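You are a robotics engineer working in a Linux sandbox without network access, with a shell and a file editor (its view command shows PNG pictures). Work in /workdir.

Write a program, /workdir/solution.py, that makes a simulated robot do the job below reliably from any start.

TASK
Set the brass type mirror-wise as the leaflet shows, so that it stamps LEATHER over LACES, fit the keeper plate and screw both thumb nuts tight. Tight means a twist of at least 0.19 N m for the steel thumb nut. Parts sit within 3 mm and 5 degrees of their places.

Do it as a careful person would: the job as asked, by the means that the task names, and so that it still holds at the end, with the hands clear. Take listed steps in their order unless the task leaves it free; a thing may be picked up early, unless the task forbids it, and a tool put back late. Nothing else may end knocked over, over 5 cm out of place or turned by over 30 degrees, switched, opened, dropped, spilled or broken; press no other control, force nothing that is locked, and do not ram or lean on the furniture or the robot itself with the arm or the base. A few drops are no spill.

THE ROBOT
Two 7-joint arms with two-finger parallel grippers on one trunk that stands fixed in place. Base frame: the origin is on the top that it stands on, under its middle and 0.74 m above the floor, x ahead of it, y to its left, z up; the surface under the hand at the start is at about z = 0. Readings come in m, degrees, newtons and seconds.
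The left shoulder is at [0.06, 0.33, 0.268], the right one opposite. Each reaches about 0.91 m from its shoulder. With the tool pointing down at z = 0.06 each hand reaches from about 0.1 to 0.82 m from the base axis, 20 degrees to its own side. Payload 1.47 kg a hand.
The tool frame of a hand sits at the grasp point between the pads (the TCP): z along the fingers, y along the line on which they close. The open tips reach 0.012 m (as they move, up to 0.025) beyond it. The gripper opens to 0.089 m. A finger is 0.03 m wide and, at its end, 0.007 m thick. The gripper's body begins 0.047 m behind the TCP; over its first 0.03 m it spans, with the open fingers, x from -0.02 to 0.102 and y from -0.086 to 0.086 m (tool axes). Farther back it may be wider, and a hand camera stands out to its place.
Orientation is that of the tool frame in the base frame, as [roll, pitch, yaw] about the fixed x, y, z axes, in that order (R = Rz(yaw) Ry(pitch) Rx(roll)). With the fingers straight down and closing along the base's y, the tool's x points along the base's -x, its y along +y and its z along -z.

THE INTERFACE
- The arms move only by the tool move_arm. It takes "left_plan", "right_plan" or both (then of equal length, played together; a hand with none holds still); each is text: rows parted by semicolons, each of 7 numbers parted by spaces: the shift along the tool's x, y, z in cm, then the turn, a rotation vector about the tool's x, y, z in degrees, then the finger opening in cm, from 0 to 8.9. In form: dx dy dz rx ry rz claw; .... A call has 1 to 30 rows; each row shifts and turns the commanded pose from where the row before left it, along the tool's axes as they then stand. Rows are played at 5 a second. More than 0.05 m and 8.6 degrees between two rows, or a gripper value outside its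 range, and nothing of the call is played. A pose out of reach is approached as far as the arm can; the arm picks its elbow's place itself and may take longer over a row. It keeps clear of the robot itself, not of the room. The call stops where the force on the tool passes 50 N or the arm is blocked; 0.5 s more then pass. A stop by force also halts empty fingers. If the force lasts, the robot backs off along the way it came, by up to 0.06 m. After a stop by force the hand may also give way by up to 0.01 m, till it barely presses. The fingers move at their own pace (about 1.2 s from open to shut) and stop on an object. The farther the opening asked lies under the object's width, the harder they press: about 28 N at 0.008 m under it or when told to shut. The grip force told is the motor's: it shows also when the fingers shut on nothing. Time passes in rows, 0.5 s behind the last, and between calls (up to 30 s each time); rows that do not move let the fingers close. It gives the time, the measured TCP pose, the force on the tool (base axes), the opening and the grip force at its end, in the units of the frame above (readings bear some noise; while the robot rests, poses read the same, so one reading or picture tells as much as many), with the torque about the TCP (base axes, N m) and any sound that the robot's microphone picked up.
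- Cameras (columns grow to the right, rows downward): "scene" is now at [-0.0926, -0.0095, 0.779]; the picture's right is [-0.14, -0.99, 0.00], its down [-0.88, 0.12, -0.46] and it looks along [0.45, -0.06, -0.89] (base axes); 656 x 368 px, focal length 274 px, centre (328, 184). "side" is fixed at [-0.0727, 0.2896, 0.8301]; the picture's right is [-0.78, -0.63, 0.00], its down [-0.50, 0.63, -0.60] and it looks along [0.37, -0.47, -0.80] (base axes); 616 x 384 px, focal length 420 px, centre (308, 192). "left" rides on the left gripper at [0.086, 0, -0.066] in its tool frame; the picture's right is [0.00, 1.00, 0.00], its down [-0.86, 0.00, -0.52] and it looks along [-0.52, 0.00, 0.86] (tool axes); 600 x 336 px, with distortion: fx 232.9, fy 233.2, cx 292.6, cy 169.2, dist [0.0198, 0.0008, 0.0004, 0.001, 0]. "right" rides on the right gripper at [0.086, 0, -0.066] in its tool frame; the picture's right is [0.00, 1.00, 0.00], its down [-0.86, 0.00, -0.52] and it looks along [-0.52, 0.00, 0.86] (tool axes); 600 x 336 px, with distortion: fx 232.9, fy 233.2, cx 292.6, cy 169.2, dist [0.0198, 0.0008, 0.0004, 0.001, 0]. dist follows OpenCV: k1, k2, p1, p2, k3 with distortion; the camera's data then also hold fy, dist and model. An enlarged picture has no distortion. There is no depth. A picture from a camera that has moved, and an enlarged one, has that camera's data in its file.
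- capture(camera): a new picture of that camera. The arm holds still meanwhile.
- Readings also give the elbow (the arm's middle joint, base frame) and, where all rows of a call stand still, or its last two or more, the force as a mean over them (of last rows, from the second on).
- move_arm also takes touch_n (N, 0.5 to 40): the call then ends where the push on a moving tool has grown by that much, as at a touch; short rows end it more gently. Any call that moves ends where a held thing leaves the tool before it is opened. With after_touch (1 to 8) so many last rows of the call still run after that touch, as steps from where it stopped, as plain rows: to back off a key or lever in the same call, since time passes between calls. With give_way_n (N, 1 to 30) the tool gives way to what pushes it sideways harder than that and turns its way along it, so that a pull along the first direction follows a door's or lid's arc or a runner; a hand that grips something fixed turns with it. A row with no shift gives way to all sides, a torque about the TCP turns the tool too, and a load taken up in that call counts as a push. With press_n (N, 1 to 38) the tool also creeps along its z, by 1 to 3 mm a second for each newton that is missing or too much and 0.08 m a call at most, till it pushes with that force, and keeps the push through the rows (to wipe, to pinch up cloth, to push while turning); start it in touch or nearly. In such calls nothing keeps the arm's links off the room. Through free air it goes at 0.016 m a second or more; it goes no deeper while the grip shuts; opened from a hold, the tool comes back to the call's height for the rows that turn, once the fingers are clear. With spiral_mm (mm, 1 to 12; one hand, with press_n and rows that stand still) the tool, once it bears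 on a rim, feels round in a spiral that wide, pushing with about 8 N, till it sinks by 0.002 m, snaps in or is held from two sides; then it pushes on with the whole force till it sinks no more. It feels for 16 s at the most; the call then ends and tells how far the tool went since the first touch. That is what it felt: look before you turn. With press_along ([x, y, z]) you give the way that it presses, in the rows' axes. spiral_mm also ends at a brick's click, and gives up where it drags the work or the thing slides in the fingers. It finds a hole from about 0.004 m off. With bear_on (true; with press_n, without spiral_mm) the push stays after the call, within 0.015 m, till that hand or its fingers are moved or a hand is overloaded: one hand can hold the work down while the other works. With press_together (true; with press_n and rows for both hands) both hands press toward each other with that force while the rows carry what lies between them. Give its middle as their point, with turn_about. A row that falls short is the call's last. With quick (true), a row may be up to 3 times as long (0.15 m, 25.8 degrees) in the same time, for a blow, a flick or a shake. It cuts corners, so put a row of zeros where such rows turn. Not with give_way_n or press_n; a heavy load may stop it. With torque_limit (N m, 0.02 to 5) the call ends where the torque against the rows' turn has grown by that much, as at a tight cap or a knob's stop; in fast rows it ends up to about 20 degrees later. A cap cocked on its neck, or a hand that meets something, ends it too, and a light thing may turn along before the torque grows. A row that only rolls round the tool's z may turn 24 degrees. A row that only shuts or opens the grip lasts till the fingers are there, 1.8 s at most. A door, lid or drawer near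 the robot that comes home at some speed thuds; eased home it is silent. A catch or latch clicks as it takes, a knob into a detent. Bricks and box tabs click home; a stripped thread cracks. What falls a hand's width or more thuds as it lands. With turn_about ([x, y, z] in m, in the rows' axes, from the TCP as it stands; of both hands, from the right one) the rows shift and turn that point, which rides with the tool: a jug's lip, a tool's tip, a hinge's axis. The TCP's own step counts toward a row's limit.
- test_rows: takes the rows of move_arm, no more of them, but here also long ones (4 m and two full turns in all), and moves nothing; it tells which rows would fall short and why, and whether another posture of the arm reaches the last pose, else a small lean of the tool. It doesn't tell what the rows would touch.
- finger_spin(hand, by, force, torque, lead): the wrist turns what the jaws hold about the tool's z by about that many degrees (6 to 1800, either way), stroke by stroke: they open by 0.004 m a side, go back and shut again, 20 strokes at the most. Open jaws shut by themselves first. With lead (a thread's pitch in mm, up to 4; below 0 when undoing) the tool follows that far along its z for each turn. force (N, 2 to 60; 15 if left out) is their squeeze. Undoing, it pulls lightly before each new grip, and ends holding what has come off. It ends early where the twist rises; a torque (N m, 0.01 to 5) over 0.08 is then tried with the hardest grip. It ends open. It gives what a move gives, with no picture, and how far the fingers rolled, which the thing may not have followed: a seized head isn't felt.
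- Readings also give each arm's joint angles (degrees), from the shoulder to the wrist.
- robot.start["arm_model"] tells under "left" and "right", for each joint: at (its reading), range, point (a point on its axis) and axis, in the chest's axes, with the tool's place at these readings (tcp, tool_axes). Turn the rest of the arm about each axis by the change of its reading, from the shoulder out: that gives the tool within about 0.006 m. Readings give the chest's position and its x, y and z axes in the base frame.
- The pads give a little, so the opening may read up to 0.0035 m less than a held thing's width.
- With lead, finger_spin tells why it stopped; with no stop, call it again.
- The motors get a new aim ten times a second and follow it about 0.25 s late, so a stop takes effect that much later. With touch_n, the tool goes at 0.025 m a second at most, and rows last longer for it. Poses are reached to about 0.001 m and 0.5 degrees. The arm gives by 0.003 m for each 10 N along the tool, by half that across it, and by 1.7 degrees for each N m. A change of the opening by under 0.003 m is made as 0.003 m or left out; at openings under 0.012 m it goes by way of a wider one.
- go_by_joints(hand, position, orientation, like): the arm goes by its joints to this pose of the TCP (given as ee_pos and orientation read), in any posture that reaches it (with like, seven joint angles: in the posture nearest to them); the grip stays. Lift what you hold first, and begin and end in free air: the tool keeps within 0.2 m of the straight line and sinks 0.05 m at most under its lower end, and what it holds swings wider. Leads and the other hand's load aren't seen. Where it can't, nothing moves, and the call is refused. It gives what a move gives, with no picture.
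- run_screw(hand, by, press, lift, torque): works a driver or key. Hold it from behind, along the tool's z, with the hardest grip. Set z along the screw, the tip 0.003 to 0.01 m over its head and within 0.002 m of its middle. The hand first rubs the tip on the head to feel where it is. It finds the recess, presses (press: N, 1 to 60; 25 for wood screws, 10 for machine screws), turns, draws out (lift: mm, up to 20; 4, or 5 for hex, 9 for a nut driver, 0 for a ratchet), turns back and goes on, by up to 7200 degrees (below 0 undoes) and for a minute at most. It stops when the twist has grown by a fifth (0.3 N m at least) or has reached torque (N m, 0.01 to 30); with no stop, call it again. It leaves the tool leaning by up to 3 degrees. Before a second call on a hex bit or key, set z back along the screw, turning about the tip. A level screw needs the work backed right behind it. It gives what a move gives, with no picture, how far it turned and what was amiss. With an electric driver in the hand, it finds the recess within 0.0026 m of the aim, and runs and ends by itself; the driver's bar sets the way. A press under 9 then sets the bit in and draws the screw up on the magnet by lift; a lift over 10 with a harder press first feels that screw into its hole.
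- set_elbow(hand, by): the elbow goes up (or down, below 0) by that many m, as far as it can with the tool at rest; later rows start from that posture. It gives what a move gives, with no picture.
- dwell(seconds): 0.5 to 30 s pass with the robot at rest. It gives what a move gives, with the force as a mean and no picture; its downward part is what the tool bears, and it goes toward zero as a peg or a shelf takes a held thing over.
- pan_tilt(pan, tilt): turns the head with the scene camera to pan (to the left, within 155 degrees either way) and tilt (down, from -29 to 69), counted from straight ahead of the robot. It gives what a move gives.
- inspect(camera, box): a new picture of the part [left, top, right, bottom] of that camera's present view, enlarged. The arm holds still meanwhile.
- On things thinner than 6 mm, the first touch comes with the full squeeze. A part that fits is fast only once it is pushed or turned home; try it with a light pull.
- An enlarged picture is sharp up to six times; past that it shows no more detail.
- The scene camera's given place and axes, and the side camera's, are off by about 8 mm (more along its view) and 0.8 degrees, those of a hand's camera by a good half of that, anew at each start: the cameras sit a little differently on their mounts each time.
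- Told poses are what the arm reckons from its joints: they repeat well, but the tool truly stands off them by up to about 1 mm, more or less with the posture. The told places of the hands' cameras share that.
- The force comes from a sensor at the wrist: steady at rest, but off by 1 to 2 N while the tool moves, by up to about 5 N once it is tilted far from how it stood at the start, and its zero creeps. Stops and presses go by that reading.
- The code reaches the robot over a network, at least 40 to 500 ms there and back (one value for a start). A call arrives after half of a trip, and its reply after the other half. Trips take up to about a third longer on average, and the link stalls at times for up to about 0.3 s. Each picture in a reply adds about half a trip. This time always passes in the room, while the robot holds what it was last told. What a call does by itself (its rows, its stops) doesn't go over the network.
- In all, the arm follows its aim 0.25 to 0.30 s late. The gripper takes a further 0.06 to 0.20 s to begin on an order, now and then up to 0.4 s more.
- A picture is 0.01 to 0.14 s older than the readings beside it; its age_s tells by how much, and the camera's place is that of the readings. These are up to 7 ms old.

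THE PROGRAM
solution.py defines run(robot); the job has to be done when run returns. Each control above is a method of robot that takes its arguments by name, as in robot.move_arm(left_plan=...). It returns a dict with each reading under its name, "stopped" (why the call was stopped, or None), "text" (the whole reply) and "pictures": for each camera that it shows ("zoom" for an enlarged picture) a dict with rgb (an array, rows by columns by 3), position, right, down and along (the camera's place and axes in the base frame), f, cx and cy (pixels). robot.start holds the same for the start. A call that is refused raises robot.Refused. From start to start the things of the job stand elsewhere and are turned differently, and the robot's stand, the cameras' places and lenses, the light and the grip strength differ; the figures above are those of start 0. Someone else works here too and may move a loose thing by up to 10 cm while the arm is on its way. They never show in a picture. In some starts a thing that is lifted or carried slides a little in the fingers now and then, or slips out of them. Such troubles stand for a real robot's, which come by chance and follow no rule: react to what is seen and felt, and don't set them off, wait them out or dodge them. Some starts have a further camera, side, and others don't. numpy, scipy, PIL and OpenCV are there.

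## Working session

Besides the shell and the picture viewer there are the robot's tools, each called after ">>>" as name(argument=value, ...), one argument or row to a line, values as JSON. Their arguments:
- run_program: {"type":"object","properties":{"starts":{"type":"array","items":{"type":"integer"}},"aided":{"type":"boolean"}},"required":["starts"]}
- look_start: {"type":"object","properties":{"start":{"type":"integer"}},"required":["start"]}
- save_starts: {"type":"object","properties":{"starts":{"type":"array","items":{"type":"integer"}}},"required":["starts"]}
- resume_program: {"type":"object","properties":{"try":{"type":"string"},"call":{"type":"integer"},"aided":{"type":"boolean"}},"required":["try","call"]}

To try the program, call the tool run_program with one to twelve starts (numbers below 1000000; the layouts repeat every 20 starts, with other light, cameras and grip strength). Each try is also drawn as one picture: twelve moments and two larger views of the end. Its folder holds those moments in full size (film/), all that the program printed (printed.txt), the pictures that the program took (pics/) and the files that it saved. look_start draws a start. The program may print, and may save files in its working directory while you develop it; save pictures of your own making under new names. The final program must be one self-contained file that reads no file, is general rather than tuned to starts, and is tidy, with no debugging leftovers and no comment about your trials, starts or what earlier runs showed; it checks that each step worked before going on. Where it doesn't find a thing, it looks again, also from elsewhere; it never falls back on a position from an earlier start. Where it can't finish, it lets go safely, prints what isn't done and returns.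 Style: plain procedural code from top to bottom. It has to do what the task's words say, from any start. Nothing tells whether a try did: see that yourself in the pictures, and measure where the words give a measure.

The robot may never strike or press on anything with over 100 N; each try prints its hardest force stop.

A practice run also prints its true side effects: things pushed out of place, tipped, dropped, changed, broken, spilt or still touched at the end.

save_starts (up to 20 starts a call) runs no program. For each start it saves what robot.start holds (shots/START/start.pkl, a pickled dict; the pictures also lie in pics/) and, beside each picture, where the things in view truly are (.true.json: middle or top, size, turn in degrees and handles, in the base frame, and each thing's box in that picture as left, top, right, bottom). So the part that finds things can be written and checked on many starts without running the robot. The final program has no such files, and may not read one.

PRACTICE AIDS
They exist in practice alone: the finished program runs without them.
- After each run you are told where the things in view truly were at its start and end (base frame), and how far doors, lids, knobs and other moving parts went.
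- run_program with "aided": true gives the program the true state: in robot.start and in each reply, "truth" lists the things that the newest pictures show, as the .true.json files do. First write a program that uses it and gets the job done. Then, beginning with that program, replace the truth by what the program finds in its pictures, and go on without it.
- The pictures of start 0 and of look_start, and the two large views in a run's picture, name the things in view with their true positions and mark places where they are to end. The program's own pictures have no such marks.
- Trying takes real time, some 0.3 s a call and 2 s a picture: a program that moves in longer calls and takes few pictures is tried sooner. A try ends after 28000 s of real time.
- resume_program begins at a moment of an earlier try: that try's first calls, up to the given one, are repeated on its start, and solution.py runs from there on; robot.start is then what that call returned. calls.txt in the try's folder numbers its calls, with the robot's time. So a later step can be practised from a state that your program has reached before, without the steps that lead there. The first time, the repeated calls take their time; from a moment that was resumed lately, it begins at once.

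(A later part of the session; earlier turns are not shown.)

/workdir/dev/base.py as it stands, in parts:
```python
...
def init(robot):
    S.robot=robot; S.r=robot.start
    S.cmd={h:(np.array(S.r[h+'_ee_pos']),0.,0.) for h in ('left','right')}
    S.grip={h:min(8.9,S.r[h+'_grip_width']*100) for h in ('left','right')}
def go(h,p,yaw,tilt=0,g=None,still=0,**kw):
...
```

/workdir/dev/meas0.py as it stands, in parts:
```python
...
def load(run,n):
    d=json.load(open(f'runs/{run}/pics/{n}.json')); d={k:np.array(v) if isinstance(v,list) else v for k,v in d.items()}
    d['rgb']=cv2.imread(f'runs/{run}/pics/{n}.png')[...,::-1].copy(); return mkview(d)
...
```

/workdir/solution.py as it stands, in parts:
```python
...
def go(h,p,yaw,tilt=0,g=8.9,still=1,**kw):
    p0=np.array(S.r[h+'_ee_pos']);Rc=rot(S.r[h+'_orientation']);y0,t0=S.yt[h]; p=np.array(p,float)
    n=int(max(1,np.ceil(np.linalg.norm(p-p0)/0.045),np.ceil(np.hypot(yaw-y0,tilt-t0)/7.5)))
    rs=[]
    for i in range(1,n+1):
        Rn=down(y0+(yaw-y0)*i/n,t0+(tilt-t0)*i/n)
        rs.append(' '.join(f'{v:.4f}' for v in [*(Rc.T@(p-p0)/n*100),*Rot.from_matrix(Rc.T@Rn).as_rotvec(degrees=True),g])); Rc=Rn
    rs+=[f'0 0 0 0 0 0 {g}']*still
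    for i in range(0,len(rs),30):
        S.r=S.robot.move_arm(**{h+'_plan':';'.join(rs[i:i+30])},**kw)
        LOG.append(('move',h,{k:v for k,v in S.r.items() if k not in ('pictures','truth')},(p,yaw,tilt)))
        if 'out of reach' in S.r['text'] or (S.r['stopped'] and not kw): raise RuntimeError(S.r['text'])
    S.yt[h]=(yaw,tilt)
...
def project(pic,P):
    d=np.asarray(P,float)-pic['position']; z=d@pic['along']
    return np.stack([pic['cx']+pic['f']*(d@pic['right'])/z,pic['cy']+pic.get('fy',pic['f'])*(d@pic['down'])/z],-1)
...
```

```bash
cd /workdir
mkdir -p src; cat > src/1_head.py <<'EOF'
"""Sets brass type for LEATHER over LACES, fits the keeper plate and tightens both thumb nuts.

Poses are 4 x 4 matrices in the base frame; lengths are in metres and angles in degrees.
The holder's frame lies in the middle of its top face, with x toward its handle.
A block's frame lies in its middle, with y toward the letter's head and z out of its face.
"""
from types import SimpleNamespace as Record

import cv2
import numpy as np
from scipy.spatial.transform import Rotation

MM = 0.001
HANDS = ("left", "right")
SIDE = {"left": 1, "right": -1}

BOARD_TOP = 14 * MM
HOLDER_TOP = 30 * MM
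SLOT_DEPTH = 8 * MM
STUD_Y = 88 * MM
STUD_HEIGHT = 13 * MM
ROWS = (("LEATHER", 17 * MM, 57.2 * MM), ("LACES", -17 * MM, 41.1 * MM))  # word, x, half length
BLOCK_HALF = np.array([8, 11.5, 12.2]) * MM
PLATE_HALF = np.array([30, 102, 2]) * MM
NUT_HALF = np.array([12.5, 12.5, 5]) * MM
LEAFLET_LEAN = 32

TRAVEL_Z = 0.115
LOOK_Z = 0.19
OPEN = 0.0885


EOF
cat > src/2_geom.py <<'EOF'
# ---------------------------------------------------------------- geometry

def pose(position=(0, 0, 0), rotvec=(0, 0, 0)):
    result = np.eye(4)
    result[:3, :3] = cv2.Rodrigues(np.radians(np.array(rotvec, float)))[0]
    result[:3, 3] = position
    return result


def turn(x=0, y=0, z=0):
    return pose(rotvec=(x, y, z))


def rotvec_of(frame):
    return Rotation.from_matrix(frame[:3, :3]).as_rotvec(degrees=True)


def inverse(frame):
    return np.linalg.inv(frame)


def apply(frame, points):
    return np.asarray(points) @ frame[:3, :3].T + frame[:3, 3]


def moved_to(frame, position):
    result = frame.copy()
    result[:3, 3] = position
    return result


def raised(frame, height):
    return pose((0, 0, height)) @ frame


def unit(vector):
    return vector / np.maximum(np.linalg.norm(vector, axis=-1, keepdims=True), 1e-9)


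def heading(vector):
    return np.degrees(np.arctan2(vector[1], vector[0]))


def wrap(angle):
    return (angle + 180) % 360 - 180


def slant(vector):
    """The angle between a unit vector and straight up."""
    return np.degrees(np.arccos(np.clip(vector[2], -1, 1)))


def level(frame):
    """The frame turned by the least angle that points its z straight up."""
    axis = unit(np.cross(frame[:3, 2], [0, 0, 1]))
    return moved_to(pose(rotvec=axis * slant(frame[:3, 2])) @ frame, frame[:3, 3])


def tool_down(position, yaw, tilt=0):
    """A tool pose with the fingers down; a positive tilt lowers the camera."""
    return pose(position) @ turn(z=yaw) @ turn(y=180) @ turn(y=tilt)


def boxes(*spans):
    """Boxes, as frames and half sizes, from (x0, x1, y0, y1, z0, z1) in mm."""
    spans = np.array(spans, float).reshape(-1, 3, 2) * MM
    frames = np.tile(np.eye(4), (len(spans), 1, 1))
    frames[:, :3, 3] = spans.mean(axis=2)
    return frames, np.abs(spans[..., 1] - spans[..., 0]) / 2


def placed(frame, solid):
    return frame @ solid[0], solid[1]


def joined(solids):
    solids = [boxes(), *solids]
    return np.concatenate([s[0] for s in solids]), np.concatenate([s[1] for s in solids])


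def clearance(frames, solid, obstacles, enough=0.02):
    """For each pose of a solid, its least gap to the obstacles, by separating axes."""
    moving = np.asarray(frames)[:, None] @ solid[0]
    offset = moving[:, :, None, :3, 3] - obstacles[0][:, :3, 3]
    outside = np.abs(np.einsum("nmoi,oij->nmoj", offset, obstacles[0][:, :3, :3])) - obstacles[1]
    rough = np.linalg.norm(np.maximum(outside, 0), axis=-1) - np.linalg.norm(solid[1], axis=1)[:, None]
    n, m, o = np.nonzero(rough < enough)
    axes = moving[n, m, :3, :3]
    r = axes.transpose(0, 2, 1) @ obstacles[0][o, :3, :3]
    t = np.einsum("ki,kij->kj", -offset[n, m, o], axes)
    a, b, size = solid[1][m], obstacles[1][o], np.abs(r)
    gap = np.maximum((np.abs(t) - a - np.einsum("kij,kj->ki", size, b)).max(axis=1),
                     (np.abs(np.einsum("ki,kij->kj", t, r)) - b - np.einsum("ki,kij->kj", a, size)).max(axis=1))
    for i, j in np.ndindex(3, 3):
        i1, i2, j1, j2 = (i + 1) % 3, (i + 2) % 3, (j + 1) % 3, (j + 2) % 3
        apart = (np.abs(t[:, i2] * r[:, i1, j] - t[:, i1] * r[:, i2, j])
                 - a[:, i1] * size[:, i2, j] - a[:, i2] * size[:, i1, j]
                 - b[:, j1] * size[:, i, j2] - b[:, j2] * size[:, i, j1])
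        length = np.hypot(r[:, i1, j], r[:, i2, j])
        gap = np.where(length > 0.05, np.maximum(gap, apart / np.maximum(length, 0.05)), gap)
    least = np.full(len(moving), enough)
    np.minimum.at(least, n, gap)
    return least


def hidden(points, eye, solid, shrink=0.0):
    """Tells for each point whether a box stands between it and the eye."""
    frames, halves = solid[0], solid[1] - shrink
    start = np.einsum("oi,oij->oj", eye - frames[:, :3, 3], frames[:, :3, :3])
    way = np.einsum("ni,oij->noj", points - eye, frames[:, :3, :3]) + 1e-12
    one, other = (-halves - start) / way, (halves - start) / way
    enter, leave = np.minimum(one, other).max(axis=2), np.maximum(one, other).min(axis=2)
    return ((enter < leave) & (enter < 1) & (leave > 0)).any(axis=1)


EOF
cat > src/3_shapes.py <<'EOF'
# ---------------------------------------------------------------- shapes

def edges(corners, step, closed=True, sign=0):
    """Points along a line of corners given in mm, as rows of (point, direction, sign).

    The sign is 1 where the left of the line, seen from above, is the brighter side, else 0.
    """
    corners = np.array(corners, float)
    if closed:
        corners = np.vstack([corners, corners[:1]])
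    rows = []
    for start, end in zip(corners, corners[1:]):
        count = max(1, round(np.linalg.norm(end - start) / step))
        for part in (np.arange(count) + 0.5) / count:
            rows.append([*(start + (end - start) * part) * MM, *unit(end - start), sign])
    return np.array(rows)


def rectangle(x0, x1, y0, y1, z):
    return [(x0, y0, z), (x1, y0, z), (x1, y1, z), (x0, y1, z)]


def ring(radius, z, count):
    angles = np.linspace(0, 2 * np.pi, count, endpoint=False)
    zero = np.zeros(count)
    return np.column_stack([radius * MM * np.cos(angles), radius * MM * np.sin(angles), zero + z * MM,
                            -np.sin(angles), np.cos(angles), zero, zero])


def fingertip(opening):
    """How far the fingers reach past the TCP; their links swing them forward as they close."""
    return np.sqrt(0.055 ** 2 - (opening / 2 - 0.009) ** 2) - 0.0299


def finger_solid(opening):
    gap, tip = opening / 2 / MM, fingertip(opening) / MM
    spans = []
    for s in (-1, 1):
        spans += [(-16, 16, s * gap, s * (gap + 7), tip - 40, tip),
                  (-10, 10, s * gap, s * (gap + 13), tip - 40, tip - 6),
                  (-16, 16, s * gap, s * (gap + 34), tip - 72, tip - 40)]
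    return boxes(*spans)


def hand_solid(opening):
    wide = max(66, opening / 2 / MM + 42)
    return joined([finger_solid(opening),
                   boxes((-21, 21, -wide, wide, -77, -47), (-40, 40, -wide, wide, -160, -77),
                         (20, 104, -25, 25, -125, -47), (-52, 52, -52, 52, -300, -160))])


HOLDER_OUTLINE = edges(rectangle(-38, 38, -105, 105, 0), 2.5, sign=1)
HOLDER_SLOTS = np.vstack([edges(rectangle(5, 29, -57.2, 57.2, 0), 2.5),
                          edges(rectangle(-29, -5, -41.1, 41.1, 0), 2.5)])
HOLDER_HANDLE = np.vstack([edges([(58, y, -8), (110, y, -8)], 2.5, closed=False) for y in (-7, 7)])
BOARD_OUTLINE = edges(rectangle(-135, 145, -300, 300, -16), 8)
BOARD_SOLID = boxes((-135, 145, -300, 300, -30, -16))
HOLDER_SOLID = boxes((-38, 38, -105, 105, -16, -8), (-38, -29, -105, 105, -8, 0), (-5, 5, -105, 105, -8, 0),
                     (29, 38, -105, 105, -8, 0), (5, 29, 57, 105, -8, 0), (5, 29, -105, -57, -8, 0),
                     (-29, -5, 41, 105, -8, 0), (-29, -5, -105, -41, -8, 0), (38, 117, -8, 8, -16, 0),
                     (-3, 3, 85, 91, 0, 13), (-3, 3, -91, -85, 0, 13))
RESTS_SOLID = boxes((-134, -66, 55, 65, -16, -8), (-134, -66, -65, -55, -16, -8),
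                    (-94, -86, 146, 154, -16, -8), (-94, -86, -154, -146, -16, -8))
TABLE_SOLID = boxes((-500, 1000, -1000, 1000, -100, 0))
ROBOT_SOLID = boxes((-60, 65, -60, 60, 0, 800), (-10, 130, 260, 400, 0, 330), (-10, 130, -400, -260, 0, 330))

LEAFLET_FOOT = edges([(x, y, z) for x, y, z in ((37.5, 210, 60), (0, 210, 0), (0, -210, 0), (37.5, -210, 60))],
                     5, closed=False, sign=1)
LEAFLET_SOLID = placed(turn(y=LEAFLET_LEAN), boxes((-1, 10, -213, 213, 0, 300)))

BLOCK_SOLID = boxes((-8, 8, -11.5, 11.5, -12.2, -4.4), (-8, 8, -9, 9, -4.4, 12.2))
BLOCK_CORE = boxes((-8, 8, -11.5, 11.5, -11.4, -4.4), (-8, 8, -9, 9, -11.4, 9.6))
BLOCK_PANEL = rectangle(-7.45, 7.45, -7.95, 7.95, 10.3)
BLOCK_PROFILE = [(-11.5, -11.7), (11.5, -11.7), (11.5, -4.4), (9, -4.4), (9, 9.6), (-9, 9.6), (-9, -4.4),
                 (-11.5, -4.4)]
BLOCK_EDGES = np.vstack([edges([(x, y, z) for y, z in BLOCK_PROFILE], 1.5) for x in (-8, 8)]
                        + [edges([(-8, y, z), (8, y, z)], 1.5, closed=False) for y, z in BLOCK_PROFILE])

PLATE_SOLID = boxes((-30, 30, -102, 102, -2, 2))
PLATE_EDGES = np.vstack([edges(rectangle(-30, 30, -102, 102, 2), 2.5),
                         edges(rectangle(7.2, 26.8, -57.3, 57.3, 2), 2.5),
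                         edges(rectangle(-26.8, -7.2, -41.3, 41.3, 2), 2.5),
                         ring(3.6, 2, 16) + [0, STUD_Y, 0, 0, 0, 0, 0],
                         ring(3.6, 2, 16) - [0, STUD_Y, 0, 0, 0, 0, 0]])

NUT_SOLID = joined([placed(turn(z=a), boxes((-12.3, 12.3, -3.3, 3.3, -5, 5))) for a in range(0, 180, 30)])
NUT_CORE = joined([placed(turn(z=a), boxes((-11.3, 11.3, -3, 3, -5, 5))) for a in range(0, 180, 30)])
NUT_EDGES = np.vstack([ring(11.8, 5, 48), ring(3.4, 5, 20), ring(12, -5, 48)])


EOF
cat > src/4_motion.py <<'EOF'
# ---------------------------------------------------------------- moving

def tool_pose(reading, hand):
    result = pose(reading[hand + "_ee_pos"])
    result[:3, :3] = Rotation.from_euler("xyz", reading[hand + "_orientation"], degrees=True).as_matrix()
    return result


def other(hand):
    return HANDS[1 - HANDS.index(hand)]


def shoulder(hand):
    return np.array([0.06, 0.33 * SIDE[hand], 0.268])


def posture(hand, tool):
    """The arm's strain (1 at the edge of what is safe) and its last joint, with the elbow on top."""
    along = tool[:3, 2]
    flange = tool[:3, 3] - 0.247 * along - shoulder(hand)
    forearm = np.array([*unit(flange[:2]), -0.6])
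    for _ in range(4):
        offset = unit(forearm - along * (forearm @ along))
        wrist = flange - 0.076 * offset
        out, span = np.hypot(*wrist[:2]), np.linalg.norm(wrist)
        rise = np.arctan2(wrist[2], out) + np.arccos(np.clip((span ** 2 - 0.0347) / (0.5954 * span), -1, 1))
        dip = np.arctan2(wrist[2] - 0.2977 * np.sin(rise), out - 0.2977 * np.cos(rise)) - 0.2225
        forearm = np.array([*unit(wrist[:2]) * np.cos(dip), np.sin(dip)])
    bend = np.degrees(np.arccos(np.clip(forearm @ along, -1, 1)))
    inward = -SIDE[hand] * heading(wrist)
    elbow_out = -0.2977 * np.cos(rise) * np.sin(np.radians(np.clip(inward + 25, 0, 90)))
    strain = max(abs(span - 0.392) / 0.242, (100 - bend) / 88, (bend - 100) / 50, elbow_out / 0.14)
    return strain, SIDE[hand] * heading(offset @ tool[:3, :3])


def strain_at(hand, tool):
    strain, roll = posture(hand, tool)
    return max(strain, abs(roll) / 165)


def thing_solid(thing):
    return placed(thing.pose, {"block": BLOCK_SOLID, "nut": NUT_SOLID, "plate": PLATE_SOLID}[thing.kind])


def fixtures(job):
    return joined([TABLE_SOLID, placed(job.holder, joined([BOARD_SOLID, HOLDER_SOLID, RESTS_SOLID]))])


def obstacles(job, hand, without=None):
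    """All that this hand must keep clear of."""
    return joined([fixtures(job), ROBOT_SOLID, placed(job.leaflet, LEAFLET_SOLID),
                   placed(park_pose(job, other(hand)), hand_solid(OPEN))]
                  + [thing_solid(thing) for thing in job.things if thing is not without])


def park_pose(job, hand):
    return tool_down((0.36, job.holder[1, 3] + 0.52 * SIDE[hand], 0.2), 180)


def swing_and_yaw(tool):
    """Splits a tool's attitude into a lean, as a rotation vector, and a yaw."""
    upright = level(tool @ turn(y=180))
    return rotvec_of(tool @ turn(y=180) @ upright.T), heading(upright[:3, 0])


def between(start, end, laps=0, stride=0.045, pivot=None):
    """Poses a row apart from start to end: straight, or in an arc about a pivot."""
    (lean0, yaw0), (lean1, yaw1) = swing_and_yaw(start), swing_and_yaw(end)
    spin = wrap(yaw1 - yaw0) + 360 * laps
    a, b = start[:3, 3], end[:3, 3]
    length = np.linalg.norm(b - a) * (1 if pivot is None else 1.3)
    count = int(np.ceil(max(length / stride, np.hypot(spin, np.linalg.norm(lean1 - lean0)) / 7, 1)))
    poses = []
    for part in np.arange(1, count + 1) / count:
        point = a + (b - a) * part
        if pivot is not None:
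            radius = (1 - part) * np.hypot(*(a - pivot)[:2]) + part * np.hypot(*(b - pivot)[:2])
            point[:2] = pivot[:2] + radius * unit((point - pivot)[:2])
        poses.append(pose(point, lean0 + (lean1 - lean0) * part) @ tool_down((0, 0, 0), yaw0 + spin * part))
    return poses


def play(job, hand, poses, opening=None, **options):
    """Moves a hand through poses. Returns why it stopped early, or None."""
    arm = job.arms[hand]
    if opening is not None:
        arm.opening = float(np.clip(opening, 0, OPEN))
    for first in range(0, len(poses), 30):
        chain = [arm.aim] + poses[first:first + 30]
        steps = [inverse(a) @ b for a, b in zip(chain, chain[1:])]
        rows = [[*step[:3, 3] * 100, *rotvec_of(step), arm.opening * 100] for step in steps]
        plan = ";".join(" ".join(f"{value:.4f}" for value in row) for row in rows)
        job.reading = job.robot.move_arm(**{hand + "_plan": plan}, **options)
        stopped = job.reading["stopped"] or ("out of reach" if "out of reach" in job.reading["text"] else None)
        if stopped or "press_n" in options:
            arm.aim = tool_pose(job.reading, hand)
            if stopped and "on the row's line" in stopped:
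                arm.aim = nearest_on(chain, arm.aim[:3, 3])
            if stopped:
                return stopped
        else:
            arm.aim = chain[-1]
    return None


def nearest_on(chain, point):
    """The pose on a chain of poses that lies nearest to a point."""
    options = []
    for a, b in zip(chain, chain[1:]):
        way = b[:3, 3] - a[:3, 3]
        part = np.clip((point - a[:3, 3]) @ way / max(way @ way, 1e-12), 0, 1)
        options.append(moved_to(a @ pose(rotvec=rotvec_of(inverse(a) @ b) * part), a[:3, 3] + way * part))
    return min(options, key=lambda option: np.linalg.norm(option[:3, 3] - point))


def slide(job, hand, goal, stride=0.045, rest=0, opening=None, **options):
    """Moves a hand straight to a goal nearby, and rests there for some rows."""
    return play(job, hand, between(job.arms[hand].aim, goal, stride=stride) + [goal] * rest, opening, **options)


def set_grip(job, hand, opening):
    play(job, hand, [job.arms[hand].aim] * 2, opening)
    return job.reading[hand + "_grip_width"]


def route(job, hand, goal, solid, avoid):
    """Rows that lift the hand, carry it across and lower it to a goal, or None if there is no safe way."""
    start = job.arms[hand].aim
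    ends = [raised(end, max(0, TRAVEL_Z - end[2, 3])) for end in (start, goal)]
    up = between(start, ends[0]) if ends[0][2, 3] > start[2, 3] else []
    down = between(ends[1], goal) if ends[1][2, 3] > goal[2, 3] else []
    limit = max(1.03, posture(hand, start)[0] + 0.05, *(posture(hand, end)[0] + 0.02 for end in ends))
    roll = posture(hand, start)[1]
    roll += 360 * round((job.reading[hand + "_joint angles"][6] - roll) / 360)
    via = tool_down((0.36, 0.1 * SIDE[hand], 0.14), 180 + heading((0.3, -0.23 * SIDE[hand])))
    ways = [between(*ends, laps, pivot=pivot) for pivot in (None, shoulder(hand)) for laps in (0, -1, 1)]
    ways += [between(ends[0], via, a) + between(via, ends[1], b) for a in (0, -1, 1) for b in (0, -1, 1)]
    for across in ways:
        strains, rolls = np.array([posture(hand, step) for step in up + across + down]).T
        rolls = np.unwrap([roll, *rolls], period=360)
        if (strains.max() <= limit and np.abs(rolls).max() <= max(176, abs(roll) + 3)
                and clearance(across, solid, avoid).min() > 0.006):
            return up + across + down
    return None


def travel(job, hand, goal, opening=None, load=None, rest=0):
    """Takes a hand to a goal by a safe way, with the other hand parked. Returns why it stopped, or None.

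    The load is the held thing's solid in the tool's frame.
    """
    if not job.arms[other(hand)].parked:
        park(job, other(hand))
    job.arms[hand].parked = False
    solid = joined([hand_solid(OPEN if load is None else job.reading[hand + "_grip_width"])]
                   + ([] if load is None else [load]))
    poses = route(job, hand, goal, solid, obstacles(job, hand))
    if poses is None:
        return "no safe way"
    return play(job, hand, poses + [goal] * rest, opening)


def park(job, hand):
    poses = route(job, hand, park_pose(job, hand), hand_solid(OPEN), obstacles(job, hand))
    if poses is None or play(job, hand, poses):
        raise RuntimeError(f"the {hand} hand cannot get out of the way")
    job.arms[hand].parked = True


EOF
cat > src/5_vision.py <<'EOF'
# ---------------------------------------------------------------- seeing

def camera_pose(picture):
    result = pose(picture["position"])
    axes = np.column_stack([picture["right"], picture["down"], picture["along"]])
    result[:3, :3] = Rotation.from_matrix(axes).as_matrix()
    return result


def make_view(picture, correction):
    """An enlarged picture with its camera's corrected pose."""
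    rgb = picture["rgb"].astype(np.float32)
    return Record(pose=camera_pose(picture) @ correction, focal=picture["f"],
                  centre=np.array([picture["cx"], picture["cy"]]), rgb=cv2.GaussianBlur(rgb, (0, 0), 0.8),
                  screens=boxes(), tool=None)


def project(view, points):
    local = (points - view.pose[:3, 3]) @ view.pose[:3, :3]
    return local[..., :2] / np.maximum(local[..., 2:], 1e-3) * view.focal + view.centre


def sample(image, pixels):
    pixels = pixels.astype(np.float32)
    return cv2.remap(image, pixels[..., 0], pixels[..., 1], cv2.INTER_LINEAR, borderMode=cv2.BORDER_REPLICATE)


def in_picture(view, pixels, margin=2):
    height, width = view.rgb.shape[:2]
    return ((pixels >= margin) & (pixels < [width - 1 - margin, height - 1 - margin])).all(axis=-1)


def enlarge(job, camera, at, correction, target, span):
    """A view of a target that shows a given span across, from a camera that stands at a pose."""
    lens = job.robot.start["pictures"][camera]
    size = np.array(lens["rgb"].shape[1::-1])
    local = apply(inverse(at), target)
    middle = local[:2] / local[2] * lens["f"] + [lens["cx"], lens["cy"]]
    half = size / 2 * np.clip(span * lens["f"] / local[2] / size[0], 1 / 6, 0.9)
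    middle = np.clip(middle, half, size - half)
    box = [int(round(value)) for value in (*(middle - half), *(middle + half))]
    return make_view(job.robot.inspect(camera=camera, box=box)["pictures"]["zoom"], correction)


def hand_view(job, hand, target, span):
    arm = job.arms[hand]
    view = enlarge(job, hand, arm.aim @ arm.mount @ arm.correction, arm.correction, target, span)
    view.tool = view.pose @ inverse(arm.mount @ arm.correction)
    view.screens = placed(view.tool, finger_solid(job.reading[hand + "_grip_width"]))
    return view


def scene_view(job, target, span):
    return enlarge(job, "scene", job.head @ job.head_correction, job.head_correction, target, span)


def from_above(view, grid):
    """A view's colours at a grid of points, and which of those points it shows."""
    pixels = project(view, grid)
    shrink = np.linalg.norm(pixels[1, 1] - pixels[0, 0]) / 2 ** 0.5
    image = cv2.GaussianBlur(view.rgb, (0, 0), 0.4 * shrink) if shrink > 1.5 else view.rgb
    return sample(image, pixels), in_picture(view, pixels)


def ground_grid(middle, reach, cell, height):
    x, y = (middle[k] + cell * np.arange(-round(reach[k] / cell), round(reach[k] / cell) + 1) for k in (0, 1))
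    return np.stack([*np.meshgrid(x, y), np.full((len(y), len(x)), height)], axis=-1)


def edge_field(colours):
    """The edges of an image as two channels: their strength times cosine and sine of twice their angle."""
    logs = np.log(colours + 25)
    dx, dy = cv2.Sobel(logs, -1, 1, 0, scale=1 / 8), cv2.Sobel(logs, -1, 0, 1, scale=1 / 8)
    field = np.stack([(dy ** 2 - dx ** 2).mean(axis=2), (-2 * dx * dy).mean(axis=2)], axis=-1)
    return cv2.GaussianBlur(field / (np.linalg.norm(field, axis=2, keepdims=True) + 0.05 ** 2), (0, 0), 0.8)


def on_ground(points, eye, height):
    """Where points appear on a level plane, seen from the eye."""
    return eye[:2] + (points[:, :2] - eye[:2]) * (height - eye[2]) / (points[:, 2:] - eye[2])


def seen_edges(model, core, frame, eye):
    if core is None:
        return model
    return model[~hidden(model[:, :3], apply(inverse(frame), eye), core, 0.3 * MM)]


def match(views, model, core, guesses, reach, cell, tint=None):
    """Slides each guessed pose over the ground and scores how well the views show the model's edges there.

    The guesses share their x and y. A tint gives, for a view and the colours on a grid, how much each
    point looks like the thing, and for a pose the polygons that should look so and those that shouldn't.
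    Returns for each guess a map of scores, and the grid of shifts that belongs to the maps.
    """
    middle = guesses[0][:3, 3]
    height = np.mean([guess[2, 3] for guess in guesses])
    pad = int((np.linalg.norm(model[:, :3], axis=1).max() * 1.3 + 0.006) / cell)
    grid = ground_grid(middle, np.round(np.divide(reach, cell)) * cell + pad * cell, cell, height)
    scores = [0] * len(guesses)
    for view in views:
        eye = view.pose[:3, 3]
        colours, shown = from_above(view, grid)
        shown &= ~hidden(grid.reshape(-1, 3), eye, view.screens, -2 * MM).reshape(shown.shape)
        looks = np.zeros(shown.shape) if tint is None else tint[0](view, colours, grid)
        field = (np.dstack([edge_field(colours), looks]) * shown[..., None]).astype(np.float32)
        for k, guess in enumerate(guesses):
            part = seen_edges(model, core, guess, eye)
            spots = on_ground(apply(guess, part[:, :3]), eye, height)
            ahead = on_ground(apply(guess, part[:, :3] + part[:, 3:6] * MM), eye, height) - spots
            angle = 2 * np.arctan2(ahead[:, 1], ahead[:, 0])
            weight = np.minimum(np.linalg.norm(ahead, axis=1) / MM, 1)
            column, row = np.clip(np.round((spots - middle[:2]) / cell).astype(int) + pad, 0, 2 * pad).T
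            stamp = np.zeros((2 * pad + 1, 2 * pad + 1, 3), np.float32)
            np.add.at(stamp, (row, column), np.column_stack([np.cos(angle), np.sin(angle), 0 * angle])
                      * (weight / weight.sum())[:, None])
            if tint is not None:
                stamp[..., 2] = tint[1](guess, eye, lambda p: (on_ground(p, eye, height) - middle[:2]) / cell + pad,
                                        stamp.shape[:2])
            scores[k] = scores[k] + cv2.matchTemplate(field, stamp, cv2.TM_CCORR) / len(views)
    return scores, (grid[pad:-pad, pad:-pad] - middle) * [1, 1, 0]


def best_matches(views, model, core, guesses, reach, cell, tint=None):
    """Each guess at its best shift, as (score, pose), the best first."""
    scores, shifts = match(views, model, core, guesses, reach, cell, tint)
    found = [(float(score.max()), pose(shifts.reshape(-1, 3)[score.argmax()]) @ guess)
             for score, guess in zip(scores, guesses)]
    return sorted(found, key=lambda item: -item[0])


def find_edges(view, frame, part, reach):
    """Looks across each projected edge for the picture's edge. Returns its pixels, normals and what was found."""
    points = apply(frame, part[:, :3])
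    pixels = project(view, points)
    along = unit(project(view, points + part[:, 3:6] @ frame[:3, :3].T * 0.1 * MM) - pixels)
    across = along[:, ::-1] * [1, -1]
    reach = max(2.0, reach * view.focal / np.median((points - view.pose[:3, 3]) @ view.pose[:3, 2]))
    steps = np.linspace(-reach - 1, reach + 1, int(min(4 * reach, 120)) // 2 * 2 + 5)
    profile = sum(sample(view.rgb, (pixels + k * along)[:, None] + across[:, None] * steps[:, None])
                  for k in (-1.5, 0, 1.5)) / 3
    slope = (profile[:, 2:] - profile[:, :-2]) / (steps[2] - steps[0])
    strength = np.where(part[:, 6:] == 0, np.sqrt((slope ** 2).mean(axis=2)), slope.mean(axis=2) * part[:, 6:])
    contrast = strength / (profile[:, 1:-1].mean(axis=2) + 25)
    left, mid, right = strength[:, :-2], strength[:, 1:-1], strength[:, 2:]
    worth = ((mid >= left) & (mid > right)) * np.minimum(contrast[:, 1:-1], 0.1) * (1.5 - (steps[2:-2] / reach) ** 2)
    pick = (np.arange(len(part)), worth.argmax(axis=1))
    offset = steps[2:-2][pick[1]] + (steps[1] - steps[0]) * np.clip(
        (left - right)[pick] / np.minimum(2 * (left - 2 * mid + right)[pick], -1e-6), -0.5, 0.5)
    found = (worth[pick] > 0) & (contrast[:, 1:-1][pick] > 0.018)
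    return pixels + across * offset[:, None], across, found


def fit_edges(views, model, core, place, spread, reaches, screens=None):
    """Fits numbers, each near zero within its spread, so that place(numbers, view) puts the model on its edges.

    Returns the numbers and the share of the edges in sight that the pictures bear out.
    """
    numbers = np.zeros(len(spread))
    for reach in reaches:
        sightings, count = [], 0
        for view in views:
            frame, eye = place(numbers, view), view.pose[:3, 3]
            part = seen_edges(model, core, frame, eye)
            points = apply(frame, part[:, :3])
            free = in_picture(view, project(view, points), 4) & ~hidden(points, eye, view.screens, -0.5 * MM)
            if screens is not None:
                free &= ~hidden(points, eye, screens, 0.7 * MM)
            if free.sum() > 2:
                pixels, across, found = find_edges(view, frame, part[free], reach)
                scale = np.median((points[free] - eye) @ view.pose[:3, 2]) / view.focal
                sightings.append((view, part[free][found], pixels[found], across[found] * scale))
                count += free.sum()
        if sum(len(sighting[1]) for sighting in sightings) < 10:
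            return numbers, 0.0

        def misses(values):
            return np.concatenate([((project(v, apply(place(values, v), part[:, :3])) - pixels) * across).sum(axis=1)
                                   for v, part, pixels, across in sightings])

        miss = misses(numbers)
        slopes = np.column_stack([(misses(numbers + step) - miss) / 1e-3 for step in np.diag(spread) * 1e-3])
        change = np.zeros(len(spread))
        for _ in range(6):
            weight = 1 / (1 + ((miss + slopes @ change) / (reach / 3)) ** 2) ** 2 / (reach / 1.5) ** 2
            change = -np.linalg.solve((slopes.T * weight) @ slopes + np.eye(len(spread)),
                                      (slopes.T * weight) @ miss + numbers / spread)
        numbers = numbers + change * spread
    return numbers, float((np.abs(miss + slopes @ change) < reach / 2).sum() / count)


def fit_pose(views, model, core, guess, spread, reaches, screens=None):
    """Refines a pose. The spread is in mm along and in degrees about the base's axes; reaches are in mm."""
    def place(numbers, _):
        return moved_to(pose(rotvec=numbers[3:]) @ guess, guess[:3, 3] + numbers[:3] * MM)

    numbers, support = fit_edges(views, model, core, place, np.array(spread, float), np.array(reaches) * MM, screens)
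    return place(numbers, None), support


EOF
cat > src/6_setup.py <<'EOF'
# ---------------------------------------------------------------- finding the work

def begin(robot):
    """The record of all that is known, with the hands drawn aside."""
    job = Record(robot=robot, reading=robot.start, arms={}, things=[], holder=None, leaflet=None,
                 head=None, head_correction=np.eye(4))
    for hand in HANDS:
        aim = tool_pose(robot.start, hand)
        job.arms[hand] = Record(aim=aim, opening=OPEN, parked=False, correction=np.eye(4), holder=None,
                                mount=inverse(aim) @ camera_pose(robot.start["pictures"][hand]))
    for hand in HANDS:
        aside = tool_down((0.38, 0.4 * SIDE[hand], 0.22), 120 * SIDE[hand])
        if slide(job, hand, aside):
            raise RuntimeError(f"the {hand} hand cannot get out of the way")
    return job


def aim_head(job, target):
    way = np.subtract(target, job.robot.start["pictures"]["scene"]["position"])
    job.robot.pan_tilt(pan=float(heading(way)), tilt=float(min(slant(unit(way)) - 90, 68)))
    job.head = camera_pose(job.robot.capture(camera="scene")["pictures"]["scene"])


def find_holder(job):
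    """Finds the holder and its board with the head camera."""
    model = np.vstack([HOLDER_OUTLINE, HOLDER_SLOTS, HOLDER_HANDLE])
    for target in ((0.35, 0, HOLDER_TOP), (0.35, 0.2, HOLDER_TOP), (0.35, -0.2, HOLDER_TOP)):
        aim_head(job, target)
        view = scene_view(job, target, 1.05)
        guesses = [pose(target, (0, 0, yaw)) for yaw in range(-30, 31, 2)]
        for _, guess in best_matches([view], model, None, guesses, (0.15, 0.2), 2 * MM)[:3]:
            holder, support = fit_pose([view], np.vstack([HOLDER_OUTLINE, BOARD_OUTLINE]), None, guess,
                                       (10, 10, 15, 1, 1, 2), (8, 8, 5, 3, 2))
            if support > 0.6:
                job.holder = moved_to(level(holder), (*holder[:2, 3], HOLDER_TOP))
                return view, holder
    raise RuntimeError("the type holder is not in sight")


def correct_head(job, view, holder_seen):
    """Corrects the head camera's pose so that it shows the holder where it is known to be."""
    truer = job.holder @ inverse(holder_seen) @ view.pose
    job.head_correction = job.head_correction @ inverse(view.pose) @ truer
    view.pose = truer
    return job.holder


def find_leaflet(job):
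    """Finds the foot of the leaflet, which stands behind the board and is in the hands' way."""
    for span in (0.9, 1.2):
        middle = apply(job.holder, (0.23, 0, -HOLDER_TOP))
        view = scene_view(job, middle, span)
        guesses = [moved_to(job.holder, middle) @ turn(z=yaw) for yaw in range(-16, 17)]
        fits = [fit_pose([view], LEAFLET_FOOT, None, guess, (10, 10, 0.1, 0.1, 0.1, 2), (12, 8, 4, 2))
                for _, guess in best_matches([view], LEAFLET_FOOT, None, guesses, (0.07, 0.12), 2 * MM)[:3]]
        leaflet, support = max(fits, key=lambda fit: fit[1])
        if support > 0.6:
            job.leaflet = leaflet
            return
    raise RuntimeError("the leaflet is not in sight")


def calibrate(job, hand):
    """Finds how the hand's camera truly sits, and the holder's pose, from views of the holder all round."""
    arm = job.arms[hand]
    bearing = heading(job.holder[:3, 3] - shoulder(hand))
    views = []
    for yaw in (40, 130, 220, 310):
        attitude = tool_down((0, 0, 0), bearing + yaw * SIDE[hand], 15)
        goal = moved_to(attitude, apply(job.holder, (0, 0, 0.175)) - apply(attitude, arm.mount[:3, 3]))
        if not travel(job, hand, goal, OPEN, rest=3):
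            views.append(hand_view(job, hand, job.holder[:3, 3], 0.32))
    model = np.vstack([HOLDER_OUTLINE, HOLDER_SLOTS, HOLDER_HANDLE])
    guesses = [job.holder @ turn(z=yaw) for yaw in range(-4, 5)]
    guess = best_matches(views, model, None, guesses, (0.03, 0.03), 2 * MM)[0][1] if views else job.holder

    def camera_shift(numbers):
        return pose(numbers[6:9] * MM, numbers[9:])

    def place(numbers, view):
        holder = guess @ pose(numbers[:3] * MM, numbers[3:6])
        return view.pose @ inverse(view.pose @ camera_shift(numbers)) @ holder

    spread = np.array([10, 10, 0.01, 0.1, 0.1, 2, 6, 6, 10, 1, 1, 1])
    numbers, support = fit_edges(views, HOLDER_OUTLINE, None, place, spread,
                                 np.array([12, 12, 8, 6, 4, 2, 1, 1]) * MM)
    if len(views) < 3 or support < 0.7:
        return False
    arm.correction = arm.correction @ camera_shift(numbers)
    arm.holder = guess @ pose(numbers[:3] * MM, numbers[3:6])
    job.holder = level(arm.holder)
    return True


def set_up(robot):
    job = begin(robot)
    view, seen = find_holder(job)
    seen = correct_head(job, view, seen)
    find_leaflet(job)
    for hand in HANDS:
        if not (calibrate(job, hand) or calibrate(job, hand)):
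            raise RuntimeError(f"the {hand} camera does not make out the holder")
    job.leaflet = job.holder @ inverse(seen) @ job.leaflet
    correct_head(job, view, seen)
    return job


EOF
cat > dev/build.py <<'EOF'
import sys,glob
s=''.join(open(f).read() for f in sorted(glob.glob('/workdir/src/*.py'))).rstrip()+'\n'
for h in sys.argv[1:]: s+='\n\n'+open(h).read()
open('/workdir/solution.py','w').write(s)
compile(s,'solution.py','exec')
EOF
cat > dev/hook_collect.py <<'EOF'
import pickle
LOG=[]
_mv=make_view
def make_view(picture,correction):
    v=_mv(picture,correction); v.png=cv2.imencode('.png',picture['rgb'])[1]; return v
def keep(tag,v): LOG.append((tag,{k:x for k,x in vars(v).items() if k!='rgb'}))
_play=play
def play(job,hand,poses,opening=None,**o):
    r=_play(job,hand,poses,opening,**o)
    LOG.append(('move',hand,job.arms[hand].aim,tool_pose(job.reading,hand),job.reading[hand+'_joint angles'],job.reading[hand+'_elbow'],r,len(poses)))
    if r: print('STOP',hand,r[:80])
    return r
def run(robot):
    T=robot.start['truth']; T=T['things'] if isinstance(T,dict) else T
    job=None
    try:
        job=set_up(robot)
        t=[t for t in T if t['name']=='type holder'][0]
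        Ht=pose(t['centre'],(0,0,t['yaw']+90))@pose((-.039,0,.001))
        print([((a.holder[:3,3]-Ht[:3,3])*1000).round(1).tolist() for a in job.arms.values()])
        park(job,'right')
        for y in (-0.2,0.2): keep('tile',scene_view(job,apply(job.holder,(0.02,y,-0.02)),0.72))
        items=sorted([t for t in T if 'block' in t['name'] or 'nut' in t['name']],key=lambda t:t['centre'][1])
        for t in items:
            c=np.array(t['centre'])
            hand='left' if c[1]>job.holder[1,3] else 'right'
            best=None
            for yaw in range(0,360,30):
                A=tool_down((0,0,0),yaw); m=job.arms[hand].mount@job.arms[hand].correction
                gs=[moved_to(A,np.array([*(c+apply(A,(b,s,0)))[:2],LOOK_Z])-apply(A,m[:3,3])) for b,s in ((0.02,0.1),(0.02,-0.1),(0.09,0))]
                st=max(strain_at(hand,g) for g in gs)
                if st<1 and clearance(gs,hand_solid(OPEN),obstacles(job,hand)).min()>0.01:
                    cost=abs(wrap(yaw-180))/180+3*max(0,st-0.85)
                    if best is None or cost<best[0]: best=(cost,gs)
            if best is None: print('no look',c); continue
            for g in best[1]:
                r=travel(job,hand,g,OPEN,rest=1)
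                if r: print(r,c); continue
                keep(('look',t['name'],tuple(c),hand),hand_view(job,hand,c,0.1))
        if robot.start['left_ee_pos'][0]>0.44:
            for k in range(4):
                g=tool_down(apply(job.holder,(0.02*k,0.002*k,0.1)),90); travel(job,'left',g)
                for i in range(6):
                    LOG.append(('settle',k,i,((np.array(job.reading['left_ee_pos'])-g[:3,3])*1000).round(1)))
                    job.reading=robot.dwell(seconds=0.5)
        park(job,'left')
    finally:
        pickle.dump((LOG,T,None if job is None else dict(holder=job.holder,leaflet=job.leaflet,arms=job.arms)),open('log.pkl','wb'))
EOF
python3 dev/build.py dev/hook_collect.py; cat > dev/t_setup.py <<'EOF'
import sys;sys.path.insert(0,'.')
from solution import *
import pickle,time,glob
np.set_printoptions(precision=3,suppress=True,linewidth=200)
L,T=pickle.load(open('runs/006_start16/log.pkl','rb'))
def V(l):
    p=dict(l[3]);p['rgb']=cv2.imdecode(p['rgb'],1);return make_view(p,np.eye(4))
v=V([l for l in L if l[0]=='pic' and l[2]=='wide'][0])
t0=time.time()
model = np.vstack([HOLDER_OUTLINE, HOLDER_SLOTS, HOLDER_HANDLE])
b=best_matches([v],model,None,[pose((.35,0,.03),(0,0,y)) for y in range(-30,31,2)],(.15,.2),.002)
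print([(round(s,2),g[:3,3],rotvec_of(g)[2]) for s,g in b[:3]],time.time()-t0)
H,s=fit_pose([v],np.vstack([HOLDER_OUTLINE, BOARD_OUTLINE]),None,b[0][1],(10,10,15,1,1,2),(8,8,5,3,2));print(H[:3,3],rotvec_of(H),s,time.time()-t0)
for l in [l for l in L if l[0]=='move'][2::14]:
    h=l[1];print(np.array(posture(h,tool_pose(l[2],h))),l[2][h+'_joint angles'][6],end=' | ')
EOF
python3 dev/t_setup.py
```

```text
[(0.72, array([ 0.342, -0.032,  0.03 ]), np.float64(0.0)), (0.66, array([ 0.342, -0.032,  0.03 ]), np.float64(2.0)), (0.63, array([ 0.342, -0.032,  0.03 ]), np.float64(-2.0))] 0.4792947769165039
[ 0.345 -0.033  0.024] [ 0.064 -0.214  0.207] 0.96875 0.49967265129089355
[  0.872 -61.491] -53.8 | [  0.614 134.604] 135.0 | [0.703 1.582] 15.9 | [  0.761 -60.778] -62.3 | [ 0.617 37.249] 40.6 | [  0.865 -71.379] -53.4 | 
```

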